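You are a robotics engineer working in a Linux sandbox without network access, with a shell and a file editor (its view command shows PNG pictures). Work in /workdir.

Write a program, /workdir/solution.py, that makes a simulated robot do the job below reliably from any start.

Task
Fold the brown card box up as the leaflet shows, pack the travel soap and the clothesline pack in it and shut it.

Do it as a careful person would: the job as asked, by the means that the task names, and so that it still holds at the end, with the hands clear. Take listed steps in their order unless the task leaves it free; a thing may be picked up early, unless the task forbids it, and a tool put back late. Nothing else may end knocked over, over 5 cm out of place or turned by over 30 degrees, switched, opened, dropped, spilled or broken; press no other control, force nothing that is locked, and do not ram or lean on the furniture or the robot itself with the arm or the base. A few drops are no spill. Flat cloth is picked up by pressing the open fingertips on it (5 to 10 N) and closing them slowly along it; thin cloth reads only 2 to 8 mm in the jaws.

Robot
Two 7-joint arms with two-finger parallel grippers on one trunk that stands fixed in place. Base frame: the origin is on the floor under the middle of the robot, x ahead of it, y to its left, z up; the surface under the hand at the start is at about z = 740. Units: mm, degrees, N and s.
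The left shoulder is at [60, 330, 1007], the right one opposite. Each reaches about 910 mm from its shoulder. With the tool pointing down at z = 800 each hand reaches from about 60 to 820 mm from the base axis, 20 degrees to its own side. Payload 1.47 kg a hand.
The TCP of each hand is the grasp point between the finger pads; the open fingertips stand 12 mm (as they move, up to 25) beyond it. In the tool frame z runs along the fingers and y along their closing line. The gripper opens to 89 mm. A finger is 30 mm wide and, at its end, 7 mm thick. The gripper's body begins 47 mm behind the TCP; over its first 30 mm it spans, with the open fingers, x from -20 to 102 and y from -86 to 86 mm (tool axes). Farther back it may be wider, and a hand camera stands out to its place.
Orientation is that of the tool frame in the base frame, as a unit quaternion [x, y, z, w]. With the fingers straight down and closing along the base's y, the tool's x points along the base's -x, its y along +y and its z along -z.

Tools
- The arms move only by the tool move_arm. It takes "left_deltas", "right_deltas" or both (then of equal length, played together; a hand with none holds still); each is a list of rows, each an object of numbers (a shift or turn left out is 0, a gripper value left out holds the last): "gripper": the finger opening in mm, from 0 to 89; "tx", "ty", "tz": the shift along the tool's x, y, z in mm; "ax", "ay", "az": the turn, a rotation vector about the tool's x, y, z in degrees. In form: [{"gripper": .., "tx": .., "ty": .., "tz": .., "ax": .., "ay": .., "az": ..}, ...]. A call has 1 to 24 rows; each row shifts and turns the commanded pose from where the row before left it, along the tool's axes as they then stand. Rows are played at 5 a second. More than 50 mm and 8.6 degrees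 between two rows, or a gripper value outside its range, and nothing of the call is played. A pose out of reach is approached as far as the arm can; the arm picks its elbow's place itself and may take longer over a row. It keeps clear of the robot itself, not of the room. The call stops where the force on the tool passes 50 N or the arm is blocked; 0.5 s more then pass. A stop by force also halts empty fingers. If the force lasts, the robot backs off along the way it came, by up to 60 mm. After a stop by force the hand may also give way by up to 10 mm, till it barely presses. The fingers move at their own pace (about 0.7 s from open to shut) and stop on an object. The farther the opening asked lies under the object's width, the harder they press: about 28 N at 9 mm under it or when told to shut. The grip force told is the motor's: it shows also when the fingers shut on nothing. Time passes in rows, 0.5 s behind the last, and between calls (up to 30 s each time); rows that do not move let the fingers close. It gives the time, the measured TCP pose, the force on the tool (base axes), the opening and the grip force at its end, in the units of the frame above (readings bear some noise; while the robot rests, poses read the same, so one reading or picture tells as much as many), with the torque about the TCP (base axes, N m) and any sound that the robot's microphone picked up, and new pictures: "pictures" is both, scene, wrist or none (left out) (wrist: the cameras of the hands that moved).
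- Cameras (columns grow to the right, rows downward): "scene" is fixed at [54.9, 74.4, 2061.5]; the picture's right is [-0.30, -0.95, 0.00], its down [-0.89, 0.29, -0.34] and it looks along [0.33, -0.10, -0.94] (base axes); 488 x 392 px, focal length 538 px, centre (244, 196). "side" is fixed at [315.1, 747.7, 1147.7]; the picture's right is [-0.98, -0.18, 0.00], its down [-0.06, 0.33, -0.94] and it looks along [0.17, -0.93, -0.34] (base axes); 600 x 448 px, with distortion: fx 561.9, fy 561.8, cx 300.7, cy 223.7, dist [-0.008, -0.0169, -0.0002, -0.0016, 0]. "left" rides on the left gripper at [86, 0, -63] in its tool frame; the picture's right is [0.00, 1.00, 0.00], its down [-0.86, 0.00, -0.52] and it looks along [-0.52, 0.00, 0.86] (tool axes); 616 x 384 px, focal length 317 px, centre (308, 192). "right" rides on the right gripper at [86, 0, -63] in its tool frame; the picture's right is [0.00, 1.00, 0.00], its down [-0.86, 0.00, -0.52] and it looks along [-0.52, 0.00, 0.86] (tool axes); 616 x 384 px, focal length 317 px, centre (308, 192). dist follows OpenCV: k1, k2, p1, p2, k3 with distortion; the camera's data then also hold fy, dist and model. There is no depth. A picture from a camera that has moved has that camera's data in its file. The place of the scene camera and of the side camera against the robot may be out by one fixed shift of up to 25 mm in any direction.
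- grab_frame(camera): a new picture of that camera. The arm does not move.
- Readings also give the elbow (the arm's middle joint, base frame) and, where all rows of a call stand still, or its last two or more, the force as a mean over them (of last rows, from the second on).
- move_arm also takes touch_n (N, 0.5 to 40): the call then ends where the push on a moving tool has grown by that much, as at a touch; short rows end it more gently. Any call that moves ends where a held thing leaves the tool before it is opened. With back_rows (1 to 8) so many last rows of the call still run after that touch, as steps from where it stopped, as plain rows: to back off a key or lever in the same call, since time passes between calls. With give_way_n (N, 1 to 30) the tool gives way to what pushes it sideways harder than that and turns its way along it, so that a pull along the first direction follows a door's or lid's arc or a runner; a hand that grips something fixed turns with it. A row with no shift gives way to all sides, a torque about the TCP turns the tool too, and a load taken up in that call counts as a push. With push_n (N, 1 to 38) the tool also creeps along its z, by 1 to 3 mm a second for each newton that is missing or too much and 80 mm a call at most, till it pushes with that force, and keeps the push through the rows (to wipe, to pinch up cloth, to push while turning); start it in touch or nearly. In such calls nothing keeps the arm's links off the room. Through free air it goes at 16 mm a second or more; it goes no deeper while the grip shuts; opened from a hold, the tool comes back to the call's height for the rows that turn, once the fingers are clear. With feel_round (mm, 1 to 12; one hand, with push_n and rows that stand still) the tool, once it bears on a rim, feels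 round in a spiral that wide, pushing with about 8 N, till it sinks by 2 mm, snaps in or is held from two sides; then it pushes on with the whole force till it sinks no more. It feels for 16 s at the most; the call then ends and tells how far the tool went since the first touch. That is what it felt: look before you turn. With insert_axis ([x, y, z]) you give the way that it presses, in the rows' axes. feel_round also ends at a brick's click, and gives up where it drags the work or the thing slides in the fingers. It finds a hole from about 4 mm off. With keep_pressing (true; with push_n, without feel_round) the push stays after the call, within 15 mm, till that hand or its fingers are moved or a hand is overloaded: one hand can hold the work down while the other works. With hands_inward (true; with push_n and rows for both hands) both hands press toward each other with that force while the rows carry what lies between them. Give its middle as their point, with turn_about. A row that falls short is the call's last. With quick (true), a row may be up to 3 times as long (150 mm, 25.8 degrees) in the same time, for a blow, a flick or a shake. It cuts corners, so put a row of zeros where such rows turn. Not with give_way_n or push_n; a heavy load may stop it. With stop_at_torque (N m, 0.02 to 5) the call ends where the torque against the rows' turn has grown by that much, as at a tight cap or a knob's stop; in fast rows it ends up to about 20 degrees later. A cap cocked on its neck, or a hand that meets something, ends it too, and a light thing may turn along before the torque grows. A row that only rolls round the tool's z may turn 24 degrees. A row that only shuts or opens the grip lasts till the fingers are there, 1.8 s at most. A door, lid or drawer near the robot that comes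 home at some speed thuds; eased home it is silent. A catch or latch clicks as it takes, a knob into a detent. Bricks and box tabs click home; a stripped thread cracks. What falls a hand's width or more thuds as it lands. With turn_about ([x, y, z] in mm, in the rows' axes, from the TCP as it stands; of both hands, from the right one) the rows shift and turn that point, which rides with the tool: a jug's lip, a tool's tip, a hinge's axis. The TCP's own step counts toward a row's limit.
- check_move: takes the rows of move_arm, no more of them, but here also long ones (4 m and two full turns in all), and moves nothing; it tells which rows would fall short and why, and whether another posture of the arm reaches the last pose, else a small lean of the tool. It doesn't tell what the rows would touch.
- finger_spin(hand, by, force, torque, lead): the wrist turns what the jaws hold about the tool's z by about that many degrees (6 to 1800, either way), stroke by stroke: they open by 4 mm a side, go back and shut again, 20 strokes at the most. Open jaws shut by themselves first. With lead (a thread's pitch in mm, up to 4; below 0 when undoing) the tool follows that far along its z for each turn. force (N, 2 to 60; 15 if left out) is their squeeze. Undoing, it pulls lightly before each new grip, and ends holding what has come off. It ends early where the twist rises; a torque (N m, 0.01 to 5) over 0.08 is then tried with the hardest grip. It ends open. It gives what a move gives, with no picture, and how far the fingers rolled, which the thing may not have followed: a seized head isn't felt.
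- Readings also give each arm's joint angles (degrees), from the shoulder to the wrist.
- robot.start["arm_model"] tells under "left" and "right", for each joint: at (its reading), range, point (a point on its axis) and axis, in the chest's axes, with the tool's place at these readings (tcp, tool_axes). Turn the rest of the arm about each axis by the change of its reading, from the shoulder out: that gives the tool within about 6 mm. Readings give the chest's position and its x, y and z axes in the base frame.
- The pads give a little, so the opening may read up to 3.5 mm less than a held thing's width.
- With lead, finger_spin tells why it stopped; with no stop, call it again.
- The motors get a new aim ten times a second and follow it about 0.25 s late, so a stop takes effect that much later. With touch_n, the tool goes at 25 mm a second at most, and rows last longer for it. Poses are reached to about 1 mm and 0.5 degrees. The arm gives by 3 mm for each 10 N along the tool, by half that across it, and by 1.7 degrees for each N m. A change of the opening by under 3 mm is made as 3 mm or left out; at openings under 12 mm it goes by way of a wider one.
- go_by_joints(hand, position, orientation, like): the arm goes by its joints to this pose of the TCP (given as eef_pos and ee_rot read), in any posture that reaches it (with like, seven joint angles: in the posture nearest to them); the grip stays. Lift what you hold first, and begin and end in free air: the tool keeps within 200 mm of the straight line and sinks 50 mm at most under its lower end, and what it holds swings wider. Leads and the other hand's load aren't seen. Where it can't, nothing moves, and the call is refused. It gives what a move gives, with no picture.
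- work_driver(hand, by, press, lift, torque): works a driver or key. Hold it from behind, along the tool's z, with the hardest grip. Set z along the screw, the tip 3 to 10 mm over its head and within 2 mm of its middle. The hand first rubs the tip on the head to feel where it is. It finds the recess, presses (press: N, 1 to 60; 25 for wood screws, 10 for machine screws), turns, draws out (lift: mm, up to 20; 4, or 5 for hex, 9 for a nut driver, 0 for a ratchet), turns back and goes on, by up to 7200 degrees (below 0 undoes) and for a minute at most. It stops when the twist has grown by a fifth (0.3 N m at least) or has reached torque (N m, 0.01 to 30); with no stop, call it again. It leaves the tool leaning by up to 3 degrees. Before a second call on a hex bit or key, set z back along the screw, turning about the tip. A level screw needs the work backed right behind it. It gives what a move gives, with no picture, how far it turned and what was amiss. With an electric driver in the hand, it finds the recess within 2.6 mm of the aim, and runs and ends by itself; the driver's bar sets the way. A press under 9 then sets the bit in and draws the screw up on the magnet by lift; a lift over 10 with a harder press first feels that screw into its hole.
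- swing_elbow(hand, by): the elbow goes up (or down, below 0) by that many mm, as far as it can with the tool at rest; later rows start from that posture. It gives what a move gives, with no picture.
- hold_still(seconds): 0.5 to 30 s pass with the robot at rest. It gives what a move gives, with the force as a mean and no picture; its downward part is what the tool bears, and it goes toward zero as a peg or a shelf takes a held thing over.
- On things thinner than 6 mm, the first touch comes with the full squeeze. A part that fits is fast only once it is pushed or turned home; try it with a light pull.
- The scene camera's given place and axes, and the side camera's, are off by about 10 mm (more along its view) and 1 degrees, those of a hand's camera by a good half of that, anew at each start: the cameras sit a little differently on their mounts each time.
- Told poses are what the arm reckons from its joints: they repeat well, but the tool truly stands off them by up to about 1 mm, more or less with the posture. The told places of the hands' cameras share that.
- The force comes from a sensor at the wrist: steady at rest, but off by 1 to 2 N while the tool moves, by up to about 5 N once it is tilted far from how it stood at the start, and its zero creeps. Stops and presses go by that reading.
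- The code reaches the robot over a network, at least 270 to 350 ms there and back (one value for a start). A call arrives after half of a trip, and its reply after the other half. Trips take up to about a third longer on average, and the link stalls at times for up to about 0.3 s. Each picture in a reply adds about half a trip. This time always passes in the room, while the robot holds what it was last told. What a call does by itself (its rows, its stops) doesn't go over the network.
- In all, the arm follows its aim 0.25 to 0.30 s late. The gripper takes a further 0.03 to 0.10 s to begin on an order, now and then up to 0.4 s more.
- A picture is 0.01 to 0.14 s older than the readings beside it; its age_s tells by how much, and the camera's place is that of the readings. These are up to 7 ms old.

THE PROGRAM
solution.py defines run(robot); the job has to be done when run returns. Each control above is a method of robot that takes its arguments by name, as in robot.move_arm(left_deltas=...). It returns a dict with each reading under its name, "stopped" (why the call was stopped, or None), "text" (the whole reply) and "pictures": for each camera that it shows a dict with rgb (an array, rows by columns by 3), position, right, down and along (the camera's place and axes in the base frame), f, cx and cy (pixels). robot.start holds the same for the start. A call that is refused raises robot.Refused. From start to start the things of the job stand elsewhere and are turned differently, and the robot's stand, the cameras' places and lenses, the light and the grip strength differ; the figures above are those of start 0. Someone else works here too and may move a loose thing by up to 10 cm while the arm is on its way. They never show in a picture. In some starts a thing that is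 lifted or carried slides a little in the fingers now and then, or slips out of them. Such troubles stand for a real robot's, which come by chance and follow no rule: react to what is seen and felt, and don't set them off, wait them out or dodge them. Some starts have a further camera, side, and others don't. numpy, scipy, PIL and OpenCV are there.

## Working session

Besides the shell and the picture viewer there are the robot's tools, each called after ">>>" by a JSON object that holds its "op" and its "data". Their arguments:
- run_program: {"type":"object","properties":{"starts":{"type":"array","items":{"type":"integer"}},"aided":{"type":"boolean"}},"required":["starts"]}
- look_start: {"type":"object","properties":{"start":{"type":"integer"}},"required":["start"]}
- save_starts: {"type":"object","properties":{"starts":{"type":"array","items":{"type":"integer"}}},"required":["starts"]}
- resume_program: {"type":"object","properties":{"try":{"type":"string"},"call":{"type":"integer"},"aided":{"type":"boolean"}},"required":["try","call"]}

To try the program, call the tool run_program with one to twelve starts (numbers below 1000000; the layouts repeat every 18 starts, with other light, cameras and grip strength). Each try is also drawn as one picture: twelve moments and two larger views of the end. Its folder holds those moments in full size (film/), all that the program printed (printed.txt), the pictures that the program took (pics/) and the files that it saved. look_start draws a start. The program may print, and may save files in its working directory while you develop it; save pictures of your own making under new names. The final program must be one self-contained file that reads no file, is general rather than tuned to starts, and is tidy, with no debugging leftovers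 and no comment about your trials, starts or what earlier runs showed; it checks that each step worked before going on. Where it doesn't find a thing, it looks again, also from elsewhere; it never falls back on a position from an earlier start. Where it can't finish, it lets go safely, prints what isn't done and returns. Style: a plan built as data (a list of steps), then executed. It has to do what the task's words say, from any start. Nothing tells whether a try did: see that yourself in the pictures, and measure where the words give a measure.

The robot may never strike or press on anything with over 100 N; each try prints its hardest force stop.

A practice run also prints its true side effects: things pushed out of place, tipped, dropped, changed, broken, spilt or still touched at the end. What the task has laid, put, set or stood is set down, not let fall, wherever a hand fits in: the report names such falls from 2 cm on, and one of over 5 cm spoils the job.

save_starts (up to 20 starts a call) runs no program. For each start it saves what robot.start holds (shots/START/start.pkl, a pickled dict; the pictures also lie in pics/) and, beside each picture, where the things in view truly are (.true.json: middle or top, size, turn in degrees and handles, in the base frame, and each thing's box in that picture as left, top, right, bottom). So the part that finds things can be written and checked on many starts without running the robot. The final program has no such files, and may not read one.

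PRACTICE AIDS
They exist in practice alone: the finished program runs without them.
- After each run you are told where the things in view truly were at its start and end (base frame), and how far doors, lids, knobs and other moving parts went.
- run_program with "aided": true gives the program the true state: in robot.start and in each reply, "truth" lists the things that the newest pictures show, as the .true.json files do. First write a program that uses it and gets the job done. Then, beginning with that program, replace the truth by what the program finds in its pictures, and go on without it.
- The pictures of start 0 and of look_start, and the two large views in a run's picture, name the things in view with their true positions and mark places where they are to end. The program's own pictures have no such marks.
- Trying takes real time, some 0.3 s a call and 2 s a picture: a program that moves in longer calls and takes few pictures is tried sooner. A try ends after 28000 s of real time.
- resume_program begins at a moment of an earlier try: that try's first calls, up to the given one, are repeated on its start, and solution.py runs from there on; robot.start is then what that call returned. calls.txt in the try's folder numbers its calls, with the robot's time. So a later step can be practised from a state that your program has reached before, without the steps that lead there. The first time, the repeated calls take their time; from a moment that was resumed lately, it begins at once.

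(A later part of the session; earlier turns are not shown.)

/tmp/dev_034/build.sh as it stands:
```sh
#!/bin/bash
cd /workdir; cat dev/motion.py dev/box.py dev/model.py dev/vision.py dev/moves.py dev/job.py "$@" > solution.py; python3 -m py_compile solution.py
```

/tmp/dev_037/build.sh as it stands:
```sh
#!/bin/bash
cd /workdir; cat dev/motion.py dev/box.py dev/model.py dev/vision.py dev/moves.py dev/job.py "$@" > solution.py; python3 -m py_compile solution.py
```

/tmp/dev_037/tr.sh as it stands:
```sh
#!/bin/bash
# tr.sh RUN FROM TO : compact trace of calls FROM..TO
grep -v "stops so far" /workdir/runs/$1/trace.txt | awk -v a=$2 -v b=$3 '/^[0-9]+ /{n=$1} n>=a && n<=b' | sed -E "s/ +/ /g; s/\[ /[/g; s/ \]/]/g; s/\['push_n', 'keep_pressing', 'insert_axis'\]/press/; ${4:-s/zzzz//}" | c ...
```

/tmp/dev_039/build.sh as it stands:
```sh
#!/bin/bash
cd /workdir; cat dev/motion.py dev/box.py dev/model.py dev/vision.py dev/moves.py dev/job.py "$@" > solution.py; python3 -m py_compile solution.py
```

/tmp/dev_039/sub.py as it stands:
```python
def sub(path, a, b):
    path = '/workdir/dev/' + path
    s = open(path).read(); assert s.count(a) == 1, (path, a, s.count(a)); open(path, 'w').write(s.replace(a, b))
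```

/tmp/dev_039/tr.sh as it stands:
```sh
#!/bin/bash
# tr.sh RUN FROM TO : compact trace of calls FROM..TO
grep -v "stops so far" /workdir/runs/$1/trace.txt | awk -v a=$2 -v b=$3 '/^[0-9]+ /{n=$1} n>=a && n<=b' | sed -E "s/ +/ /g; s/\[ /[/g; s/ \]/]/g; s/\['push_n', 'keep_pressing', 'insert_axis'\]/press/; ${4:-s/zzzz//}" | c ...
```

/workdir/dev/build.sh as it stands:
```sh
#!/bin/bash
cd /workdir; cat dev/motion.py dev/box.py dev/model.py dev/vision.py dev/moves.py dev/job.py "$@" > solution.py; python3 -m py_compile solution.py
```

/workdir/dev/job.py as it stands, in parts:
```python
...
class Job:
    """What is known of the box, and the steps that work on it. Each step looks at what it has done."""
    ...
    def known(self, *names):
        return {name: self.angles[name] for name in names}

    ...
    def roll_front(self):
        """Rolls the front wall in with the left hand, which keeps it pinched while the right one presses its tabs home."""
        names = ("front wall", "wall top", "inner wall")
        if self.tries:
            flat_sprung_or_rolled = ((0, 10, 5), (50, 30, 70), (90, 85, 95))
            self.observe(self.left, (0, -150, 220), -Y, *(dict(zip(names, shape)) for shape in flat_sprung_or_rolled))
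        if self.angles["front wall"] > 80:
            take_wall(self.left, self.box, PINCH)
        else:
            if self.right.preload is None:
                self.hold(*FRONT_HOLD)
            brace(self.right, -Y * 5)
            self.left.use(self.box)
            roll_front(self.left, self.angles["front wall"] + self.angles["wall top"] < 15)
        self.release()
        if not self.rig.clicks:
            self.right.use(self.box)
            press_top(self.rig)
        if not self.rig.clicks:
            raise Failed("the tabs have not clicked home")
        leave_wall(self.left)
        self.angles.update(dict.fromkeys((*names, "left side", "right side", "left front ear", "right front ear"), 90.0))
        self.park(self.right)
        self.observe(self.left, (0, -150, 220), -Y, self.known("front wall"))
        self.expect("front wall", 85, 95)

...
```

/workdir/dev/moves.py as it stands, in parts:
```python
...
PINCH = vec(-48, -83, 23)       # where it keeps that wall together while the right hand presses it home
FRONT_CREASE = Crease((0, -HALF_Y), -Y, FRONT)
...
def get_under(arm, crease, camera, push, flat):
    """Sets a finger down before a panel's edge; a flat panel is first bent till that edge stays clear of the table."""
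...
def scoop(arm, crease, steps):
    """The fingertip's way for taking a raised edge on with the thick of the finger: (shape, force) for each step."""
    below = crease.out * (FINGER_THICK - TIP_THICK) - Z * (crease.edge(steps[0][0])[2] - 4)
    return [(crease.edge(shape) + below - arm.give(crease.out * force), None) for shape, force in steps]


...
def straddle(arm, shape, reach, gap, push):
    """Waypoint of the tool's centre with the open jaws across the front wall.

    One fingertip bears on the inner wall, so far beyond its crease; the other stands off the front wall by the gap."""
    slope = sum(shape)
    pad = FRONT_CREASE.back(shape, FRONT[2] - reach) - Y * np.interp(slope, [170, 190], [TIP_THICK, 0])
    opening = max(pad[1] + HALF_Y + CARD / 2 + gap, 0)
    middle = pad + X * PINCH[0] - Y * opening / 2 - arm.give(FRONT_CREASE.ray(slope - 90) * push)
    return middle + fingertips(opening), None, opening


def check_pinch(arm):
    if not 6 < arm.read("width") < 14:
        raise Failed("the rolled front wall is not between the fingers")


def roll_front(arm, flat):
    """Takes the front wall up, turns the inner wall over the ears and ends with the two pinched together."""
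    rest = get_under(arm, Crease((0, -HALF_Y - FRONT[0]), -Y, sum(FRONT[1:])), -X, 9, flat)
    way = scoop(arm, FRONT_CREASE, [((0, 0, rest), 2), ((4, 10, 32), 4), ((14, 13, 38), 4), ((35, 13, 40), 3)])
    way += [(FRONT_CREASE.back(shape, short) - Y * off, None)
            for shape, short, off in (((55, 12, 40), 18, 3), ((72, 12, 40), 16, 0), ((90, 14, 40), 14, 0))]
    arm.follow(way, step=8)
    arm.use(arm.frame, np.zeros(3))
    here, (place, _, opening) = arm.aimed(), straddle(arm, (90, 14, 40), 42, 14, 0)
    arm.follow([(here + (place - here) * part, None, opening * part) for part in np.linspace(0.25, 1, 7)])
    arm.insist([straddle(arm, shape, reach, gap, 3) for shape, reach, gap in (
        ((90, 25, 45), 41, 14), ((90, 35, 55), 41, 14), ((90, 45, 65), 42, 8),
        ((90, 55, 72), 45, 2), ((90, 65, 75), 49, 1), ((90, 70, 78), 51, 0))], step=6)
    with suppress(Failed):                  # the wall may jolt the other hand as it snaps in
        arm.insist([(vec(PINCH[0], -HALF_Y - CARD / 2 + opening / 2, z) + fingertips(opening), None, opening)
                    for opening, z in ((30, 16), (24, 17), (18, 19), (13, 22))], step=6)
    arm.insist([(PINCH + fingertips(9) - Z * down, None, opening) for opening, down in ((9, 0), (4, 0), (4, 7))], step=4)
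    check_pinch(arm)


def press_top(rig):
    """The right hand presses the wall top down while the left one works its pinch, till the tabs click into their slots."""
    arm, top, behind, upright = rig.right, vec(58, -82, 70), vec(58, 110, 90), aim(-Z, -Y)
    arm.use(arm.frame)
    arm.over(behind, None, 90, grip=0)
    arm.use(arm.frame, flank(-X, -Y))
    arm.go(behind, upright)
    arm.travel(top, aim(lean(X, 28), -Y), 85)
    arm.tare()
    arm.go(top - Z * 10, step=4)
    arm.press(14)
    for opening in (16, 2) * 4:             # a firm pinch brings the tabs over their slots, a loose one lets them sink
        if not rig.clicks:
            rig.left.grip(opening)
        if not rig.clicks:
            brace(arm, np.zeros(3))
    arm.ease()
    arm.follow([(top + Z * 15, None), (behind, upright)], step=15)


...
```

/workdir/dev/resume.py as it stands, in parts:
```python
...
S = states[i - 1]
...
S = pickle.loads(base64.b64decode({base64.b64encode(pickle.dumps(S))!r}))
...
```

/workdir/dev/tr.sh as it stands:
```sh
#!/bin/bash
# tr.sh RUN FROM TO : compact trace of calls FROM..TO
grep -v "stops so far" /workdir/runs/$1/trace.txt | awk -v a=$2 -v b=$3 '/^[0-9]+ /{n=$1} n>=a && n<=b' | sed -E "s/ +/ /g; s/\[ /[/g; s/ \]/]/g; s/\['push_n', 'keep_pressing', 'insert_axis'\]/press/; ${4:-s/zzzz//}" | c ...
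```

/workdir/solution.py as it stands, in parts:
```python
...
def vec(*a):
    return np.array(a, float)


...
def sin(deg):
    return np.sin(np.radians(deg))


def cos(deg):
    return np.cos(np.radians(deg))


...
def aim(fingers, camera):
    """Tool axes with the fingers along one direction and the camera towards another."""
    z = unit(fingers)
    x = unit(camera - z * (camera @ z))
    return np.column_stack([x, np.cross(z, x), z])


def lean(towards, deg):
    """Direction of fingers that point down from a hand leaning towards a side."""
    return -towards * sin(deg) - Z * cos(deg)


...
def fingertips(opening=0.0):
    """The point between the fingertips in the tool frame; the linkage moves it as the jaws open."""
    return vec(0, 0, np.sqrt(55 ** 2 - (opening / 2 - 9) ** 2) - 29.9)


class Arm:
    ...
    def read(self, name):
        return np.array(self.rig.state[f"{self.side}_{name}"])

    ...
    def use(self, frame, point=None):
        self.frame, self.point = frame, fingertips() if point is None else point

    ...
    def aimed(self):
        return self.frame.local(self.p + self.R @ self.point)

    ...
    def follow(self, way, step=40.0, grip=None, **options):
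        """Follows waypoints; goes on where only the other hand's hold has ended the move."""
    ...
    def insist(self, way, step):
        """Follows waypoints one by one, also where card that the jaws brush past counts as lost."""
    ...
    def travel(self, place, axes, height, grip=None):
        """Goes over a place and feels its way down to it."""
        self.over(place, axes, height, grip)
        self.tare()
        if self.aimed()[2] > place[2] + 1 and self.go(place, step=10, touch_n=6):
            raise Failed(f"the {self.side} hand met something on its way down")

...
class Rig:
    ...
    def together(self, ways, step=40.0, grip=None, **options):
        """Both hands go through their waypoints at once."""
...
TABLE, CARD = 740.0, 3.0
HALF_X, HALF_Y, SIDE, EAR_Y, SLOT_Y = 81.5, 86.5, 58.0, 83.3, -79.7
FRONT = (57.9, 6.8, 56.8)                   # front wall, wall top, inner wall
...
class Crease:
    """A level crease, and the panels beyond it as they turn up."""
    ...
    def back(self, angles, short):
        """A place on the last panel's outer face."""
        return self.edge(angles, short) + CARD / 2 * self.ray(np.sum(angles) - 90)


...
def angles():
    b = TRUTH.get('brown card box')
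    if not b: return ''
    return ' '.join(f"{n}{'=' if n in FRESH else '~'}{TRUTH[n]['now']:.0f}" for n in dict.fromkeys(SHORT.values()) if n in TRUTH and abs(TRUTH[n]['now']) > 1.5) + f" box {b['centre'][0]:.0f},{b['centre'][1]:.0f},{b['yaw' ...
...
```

```bash
cd /workdir && cat > /tmp/e1.py <<'EOF'
exec(open('/workdir/dev/sub.py').read())
s = open('/workdir/dev/moves.py').read()
a, b = s.index('def roll_front(arm, flat):'), s.index('def press_top')
s = s[:a] + '''def raise_front(arm, flat):
    """Takes the front wall up by the inner wall's edge, and begins to turn that over the ears."""
    rest = get_under(arm, Crease((0, -HALF_Y - FRONT[0]), -Y, sum(FRONT[1:])), -X, 9, flat)
    way = scoop(arm, FRONT_CREASE, [((0, 0, rest), 2), ((4, 10, 32), 4), ((14, 13, 38), 4), ((35, 13, 40), 3)])
    way += [(FRONT_CREASE.back(shape, short) - Y * off, None)
            for shape, short, off in (((55, 12, 40), 18, 3), ((72, 12, 40), 16, 0), ((90, 14, 40), 14, 0))]
    arm.follow(way, step=8)
    arm.use(arm.frame, np.zeros(3))
    here, (place, _, opening) = arm.aimed(), straddle(arm, (90, 14, 40), 42, 14, 0)
    arm.follow([(here + (place - here) * part, None, opening * part) for part in np.linspace(0.25, 1, 7)])
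    arm.insist([straddle(arm, shape, 41, 14, 3) for shape in ((90, 25, 45), (90, 35, 55))], step=6)


def catch_front(arm, angle):
    """Takes a front wall that was rolled and has sprung out between the open jaws, and stands it up again."""
    wall, axes, across = Crease((0, -HALF_Y), -Y, FRONT[0]), aim(lean(-Y, 20), -X), vec(0, cos(20), sin(20))
    way = [(wall.back([a], 13) + X * PINCH[0] + across * opening / 2 - axes @ fingertips(opening), axes, opening)
           for a, opening in zip((*np.linspace(angle - 18, 90, 7), 90, 90), (80,) * 7 + (64, 50))]
    arm.use(arm.frame, np.zeros(3))
    arm.travel(way[0][0], axes, 130, grip=80)
    arm.insist(way, step=6)


def close_front(arm):
    """Turns the inner wall down behind the ears, and ends with it and the front wall pinched together."""
    arm.insist([straddle(arm, shape, reach, gap, 3) for shape, reach, gap in (
        ((90, 45, 65), 42, 8), ((90, 55, 72), 45, 2), ((90, 65, 75), 49, 1), ((90, 70, 78), 51, 0))], step=6)
    with suppress(Failed):                  # the wall may jolt the other hand as it snaps in
        arm.insist([(vec(PINCH[0], -HALF_Y - CARD / 2 + opening / 2, z) + fingertips(opening), None, opening)
                    for opening, z in ((30, 16), (24, 17), (18, 19), (13, 22))], step=6)
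    arm.insist([(PINCH + fingertips(9) - Z * down, None, opening) for opening, down in ((9, 0), (4, 0), (4, 7))], step=4)
    check_pinch(arm)


''' + s[b:]
open('/workdir/dev/moves.py', 'w').write(s)
sub('moves.py', 'return middle + fingertips(opening), None, opening', 'return middle + fingertips(opening), aim(-Z, -X), opening')
sub('job.py', '''            roll_front(self.left, self.angles["front wall"] + self.angles["wall top"] < 15)
''', '''            front, top, inner = self.known(*names).values()
            if top + inner > 70:
                catch_front(self.left, front)
            else:
                raise_front(self.left, front + top < 15)
            close_front(self.left)
''')
EOF
python3 /tmp/e1.py && python3 dev/resume.py 038_start32 "roll the front" 1 && cat >> solution.py <<'EOF'
S['call'] = 213; S['preload'] = [None, None]
_rf = Job.roll_front
def rf(self):
    self.tries = max(self.tries, 1); _rf(self)
Job.roll_front = rf
EOF
```

```text
resume at call 150
```

>>> {"op": "resume_program", "data": {"try": "038_start32", "call": 213, "aided": true}}

```text
start 32: the program ran to its end; ended at 649 s after 58 calls; force stops 0; side effects: none; picture: runs/042_start32/film.png
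truly, at the start (base frame, mm): brown card box middle [523.0, -153.0, 741.0], turned 172.0 degrees; travel soap middle [465.0, 140.0, 753.0], turned -90.0 degrees; brown card box inside top [523.0, -155.0, 743.0], turned 172.0 degrees; clothesline pack middle [555.0, 140.0, 753.0], turned -90.0 degrees; blue goods tray middle [510.0, 140.0, 746.0], turned -90.0 degrees; brown card box inner wall middle [548.0, 25.0, 741.0], turned to -0.0 degrees (shut 90.0, open 0.0); brown card box right side middle [414.0, -138.0, 741.0], turned to -0.0 degrees (shut 90.0, open 0.0); brown card box right front ear middle [430.0, -26.0, 741.0], turned to -0.0 degrees (shut 90.0, open 0.0); brown card box right back ear middle [398.0, -249.0, 741.0], turned to 0.0 degrees (shut 90.0, open 0.0); brown card box wall top middle [544.0, -6.0, 741.0], turned to -0.0 degrees (shut 90.0, open 0.0); brown card box front wall middle [539.0, -38.0, 741.0], turned to -0.0 degrees (shut 90.0, open 0.0); brown card box back wall middle [507.0, -268.0, 741.0], turned to -0.0 degrees (shut 90.0, open 0.0); brown card box right lid wing middle [393.0, -367.0, 741.0], turned to 0.0 degrees (shut 90.0, open 0.0); brown card box left front ear middle [648.0, -57.0, 741.0], turned to -0.0 degrees (shut 90.0, open 0.0); brown card box lid middle [492.0, -377.0, 741.0], turned to 0.0 degrees (shut 90.0, open 0.0); brown card box left side middle [633.0, -169.0, 741.0], turned to -0.0 degrees (shut 90.0, open 0.0)
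truly, at the end (base frame, mm): brown card box middle [506.0, -162.0, 742.0], turned -178.0 degrees; travel soap middle [465.0, 140.0, 753.0], turned -90.0 degrees; brown card box inside top [506.0, -164.0, 743.0], turned -178.0 degrees; clothesline pack middle [555.0, 140.0, 753.0], turned -90.0 degrees; brown card box wall top middle [503.0, -79.0, 800.0], turned to 85.5 degrees (shut 90.0, open 0.0); brown card box front wall middle [503.0, -75.0, 771.0], turned to 89.5 degrees (shut 90.0, open 0.0); brown card box inner wall middle [503.0, -83.0, 771.0], turned to 93.8 degrees (shut 90.0, open 0.0); brown card box lid flap middle [518.0, -494.0, 742.0], turned to 0.6 degrees (shut 90.0, open 0.0); brown card box right side middle [424.0, -165.0, 771.0], turned to 89.0 degrees (shut 90.0, open 0.0); brown card box left side middle [588.0, -159.0, 771.0], turned to 89.0 degrees (shut 90.0, open 0.0); brown card box lid middle [514.0, -388.0, 741.0], turned to 0.1 degrees (shut 90.0, open 0.0); blue goods tray middle [510.0, 140.0, 746.0], turned -90.0 degrees; brown card box right lid wing middle [415.0, -396.0, 742.0], turned to 0.0 degrees (shut 90.0, open 0.0); brown card box left lid wing middle [614.0, -388.0, 742.0], turned to 0.6 degrees (shut 90.0, open 0.0); brown card box right back ear middle [456.0, -249.0, 771.0], turned to 87.3 degrees (shut 90.0, open 0.0); brown card box left back ear middle [562.0, -245.0, 771.0], turned to 86.6 degrees (shut 90.0, open 0.0)
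truly, parts that move: brown card box inner wall turns from 90 (shut) to 0 (open) degrees: -0 at the start, -0 to 120.1 on the way, 93.8 at the end; brown card box right side turns from 90 (shut) to 0 (open) degrees: -0 at the start, -0 to 89 on the way, 89 at the end; brown card box right front ear turns from 90 (shut) to 0 (open) degrees: -0 at the start, -0 to 90 on the way, 89.6 at the end; brown card box right back ear turns from 90 (shut) to 0 (open) degrees: 0 at the start, 0 to 87.9 on the way, 87.3 at the end; brown card box wall top turns from 90 (shut) to 0 (open) degrees: -0 at the start, -0 to 86.4 on the way, 85.5 at the end; brown card box front wall turns from 90 (shut) to 0 (open) degrees: -0 at the start, -0 to 90.4 on the way, 89.5 at the end; brown card box back wall turns from 90 (shut) to 0 (open) degrees: -0 at the start, -1.4 to 1.6 on the way, -0.1 at the end; brown card box right lid wing turns from 90 (shut) to 0 (open) degrees: 0 at the start, 0 to 0 on the way, 0 at the end
The box is folded, packed and shut.
```

```bash
cd /workdir && dev/tr.sh $(ls runs | tail -1) 214 275 's/q4=[0-9]+ q7=-?[0-9]+//; s/ box.*//; s/H\[[^]]*\]//; s/rb.[0-9]+ lb.[0-9]+//; s/ d\[[^]]*\]//; s/R.[0-9]+ L.[0-9]+//' 110
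```

```text
214 move l [-49.8 -82.5 219.8] F[0.4 0.2 -1.] w30.1    rf=89 lf=89 F=88 T=54 I=93 B=2 D=2
215 move l [0.5 -150. 219.4] F[0.1 0.2 -0.1] w88.9    rf=87 lf=87 F=51 T=42 I=70
# >> 215 heard: thud
216 grab ['camera']   rf=87 lf=87 F=51 T=42 I=70
# fit[0] 502,-163,181.7 q=0.21 F=74.7/51 T=9.2/42 I=4.8/70 5.2s
# fit[0] 506,-162,180.8 q=0.29 F=53.6/51 T=28.4/42 I=44.5/70 0.9s
# fit[0] 502,-163,181.7 q=0.29 F=50.3/51 T=35.4/42 I=60.5/70 0.9s
217 move l [-0.8 -190.1 221.] F[-0.1 0.4 -0.5] w88.9    rf=87 lf=87 F=51 T=42 I=70
218 move r [68.7 120.9 200.5] F[-1. 1.1 -0.3] w0.0    rf=87 lf=87 F=51 T=42 I=70
219 move r [-0.8 40.4 200.1] F[-0.9 1.5 0.] w88.5    rf=87 lf=87 F=51 T=42 I=70
220 grab ['camera']   rf=87 lf=87 F=51 T=42 I=70
# fit[1] 502,-164,181.7 q=0.18 4.2s
221 move r [-0.3 40.4 85.2] F[-0.5 0. -0.1] w0.0    rf=87 lf=87 F=51 T=42 I=70
222 move ['touch_n'] r [0.1 40.2 13.8] F[0.1 0.5 0.1] w0.0    rf=87 lf=87 F=51 T=42 I=70
223 move r [-0.5 39.8 3.7] F[2.4 0.4 8.1] w0.0    rf=87 lf=87 F=51 T=42 I=70
224 move press r [-0.6 39.8 3.5] F[4.7 0.1 13.9] w0.0    rf=87 lf=87 F=51 T=42 I=70
225 move press r [-0.7 39.7 3.3] F[2.7 -0.6 31.1] w0.0    rf=87 lf=87 F=51 T=42 I=70
226 move l [-0.1 -61.3 199.8] F[-0.2 0.4 -0.8] w88.9     rf=87 lf=87 F=51 T=42 I=70
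227 grab ['camera']    rf=87 lf=87 F=51 T=42 I=70
# fit[2] 503,-161,181.7 q=0.22 3.5s
228 move press r [-0.9 39.7 3.3] F[0.8 3.2 30.4] w0.0    rf=87 lf=87 F=51 T=42 I=70
229 move l [-47.2 -91.2 129.9] F[-0.1 0. 0.] w79.4     rf=87 lf=87 F=51 T=42 I=70
230 move ['touch_n'] l [-48.2 -91.3 55.4] F[-0.3 -0.2 0.4] w79.4     rf=87 lf=87 F=51 T=42 I=70
231 move l [-48.3 -91.4 55.5] F[0. 0.1 0.3] w79.4     rf=87 lf=87 F=51 T=42 I=70
232 move l [-47.9 -87.1 60.7] F[0.3 -0.1 0.] w79.4     rf=87 lf=87 F=51 T=42 I=70
233 move l [-47.8 -81.6 65.7] F[-0. -0.1 -0.1] w79.4     rf=87 lf=87 F=55 T=42 I=70
234 move l [-48.1 -76.3 69.5] F[0.3 -0.9 0.] w80.1     rf=87 lf=87 F=61 T=42 I=70
235 move l [-48. -69.4 72.8] F[0.3 -0.8 0.1] w80.1     rf=87 lf=87 F=69 T=42 I=70
236 move l [-48.4 -62.7 74.6] F[-0.1 -1.5 1.2] w80.1     rf=88 lf=88 F=77 T=42 I=70
237 move l [-48.4 -55.7 75.5] F[-1.2 -1.9 0.] w80.1     rf=89 lf=89 F=85 T=42 I=70
238 move l [-47.9 -64.7 76.3] F[-0.2 -1.5 -0.7] w64.4     rf=89 lf=89 F=85 T=42 I=70
239 move l [-48.1 -72. 76.9] F[0.4 -1.2 -0.7] w50.4     rf=89 lf=89 F=85 T=42 I=70
240 move l [-47.4 -68.7 73.2] F[0.8 0.6 1.2] w54.9     rf=88 lf=88 F=79 T=43 I=74
241 move l [-47. -68.1 60.3] F[0.1 0.4 1.2] w45.8     rf=89 lf=89 F=84 T=46 I=85
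242 move l [-47.8 -69.2 48.7] F[-0.4 1. 0.6] w41.3     rf=89 lf=89 F=87 T=52 I=92
243 move l [-47.5 -71.2 42.6] F[0.1 0.7 0.4] w36.4     rf=89 lf=89 F=88 T=55 I=97
244 move l [-47.6 -72.4 41.3] F[0.9 1.3 0.6] w30.4     rf=90 lf=90 F=88 T=57 I=100
245 move l [-48. -74.7 42.4] F[0.9 2.4 -0.9] w24.1     rf=90 lf=90 F=89 T=57 I=106
246 move l [-47.6 -77.9 44.5] F[1.2 2.3 -0.3] w18.5     rf=90 lf=90 F=90 T=57 I=112
247 move l [-48. -80.6 47.1] F[-0.1 2.3 -1.7] w13.6     rf=90 lf=90 F=90 T=59 I=117
248 move l [-47.4 -81.2 47.9] F[-1.3 4.3 -3.3] w10.5     rf=90 lf=90 F=90 T=60 I=119
249 move l [-47.2 -80.7 47.8] F[1.1 4.1 -0.4] w9.1     rf=90 lf=90 F=90 T=60 I=119
250 move l [-47.2 -80.7 47.8] F[5.8 -0.2 7.9] w9.1     rf=90 lf=90 F=90 T=60 I=119
251 move r [0.9 39.5 21.4] F[-0. -0.2 -0.3] w0.0    rf=90 lf=90 F=90 T=61 I=119
252 move r [0.9 31.5 90.3] F[0.2 -0.2 0.1] w0.0    rf=90 lf=90 F=90 T=61 I=119
253 move r [57.6 109.7 89.8] F[0.1 -0. -0.1] w0.0    rf=90 lf=90 F=90 T=61 I=119
254 move r [57. 109.5 90.7] F[-0.9 1.1 -0.2] w0.0    rf=90 lf=90 F=90 T=61 I=119
255 move r [57.5 -82.1 84.8] F[-1.1 0.3 0.1] w0.0    rf=90 lf=90 F=90 T=61 I=118
256 move ['touch_n'] r [57.9 -81.4 69.9] F[-0. -0.2 0.1] w0.0    rf=90 lf=90 F=90 T=61 I=118
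257 move r [57.5 -82. 61.8] F[1.2 0.8 4.] w0.0    rf=90 lf=90 F=90 T=61 I=118
258 move press r [57.4 -82.8 61.1] F[4.8 2.4 13.3] w0.0    rf=90 lf=90 F=90 T=62 I=117
259 move l [-50.1 -81.6 47.8] F[-0.6 1.5 -0.8] w16.4     rf=90 lf=90 F=89 T=72 I=101
260 move press r [56.7 -82.8 59.7] F[-0. 2.2 29.1] w0.0    rf=90 lf=90 F=89 T=72 I=101
261 move l [-49.9 -82.3 47.7] F[1.9 0.1 -0.2] w10.5     rf=90 lf=90 F=90 T=69 I=109
262 move l [-50.1 -81.8 47.7] F[0.4 0.3 -0.2] w15.7     rf=90 lf=90 F=90 T=86 I=94
# >> 262 heard: click, click
263 move r [56.8 -83.1 75.1] F[0.1 0.2 -0.1] w0.0    rf=90 lf=90 F=90 T=86 I=94
264 move r [57.8 111.2 90.6] F[0.6 1.1 -0.5] w0.0    rf=90 lf=90 F=90 T=86 I=94
265 move l [-50.4 -81.9 47.5] F[0.1 0.3 -0.4] w33.6    rf=90 lf=90 F=90 T=86 I=94
266 move l [-48.3 -82.7 101.8] F[0. 0.3 -0.5] w33.6    rf=90 lf=90 F=90 T=86 I=94
267 move r [50.8 110.2 219.4] F[0.4 0.6 -0.6] w0.0    rf=90 lf=90 F=90 T=86 I=94
268 move r [0.3 330. 240.9] F[0.4 0.8 -0.7] w0.0    rf=90 lf=90 F=90 T=86 I=94
269 move l [-48.2 -83.1 220.5] F[0.1 0.3 -0.3] w33.6    rf=90 lf=90 F=90 T=86 I=94
270 move l [-0.9 -150.7 220.4] F[-0.1 0.4 -0.5] w88.9    rf=90 lf=90 F=90 T=86 I=94
271 grab ['camera']   rf=90 lf=90 F=90 T=86 I=94
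# fit[3] 507,-161,182.1 q=0.36 F=89.3/90 0.4s
# The
# ## end | call 271 real 255 |   rf=90 lf=90 F=90 T=86 I=94
```

```bash
cd /workdir && dev/build.sh && python3 dev/unused.py; wc solution.py
```

```text
unused: ['_', 'run']
1379 lines; longest 129 ; over 130: 0
 1379  8148 65277 solution.py
```

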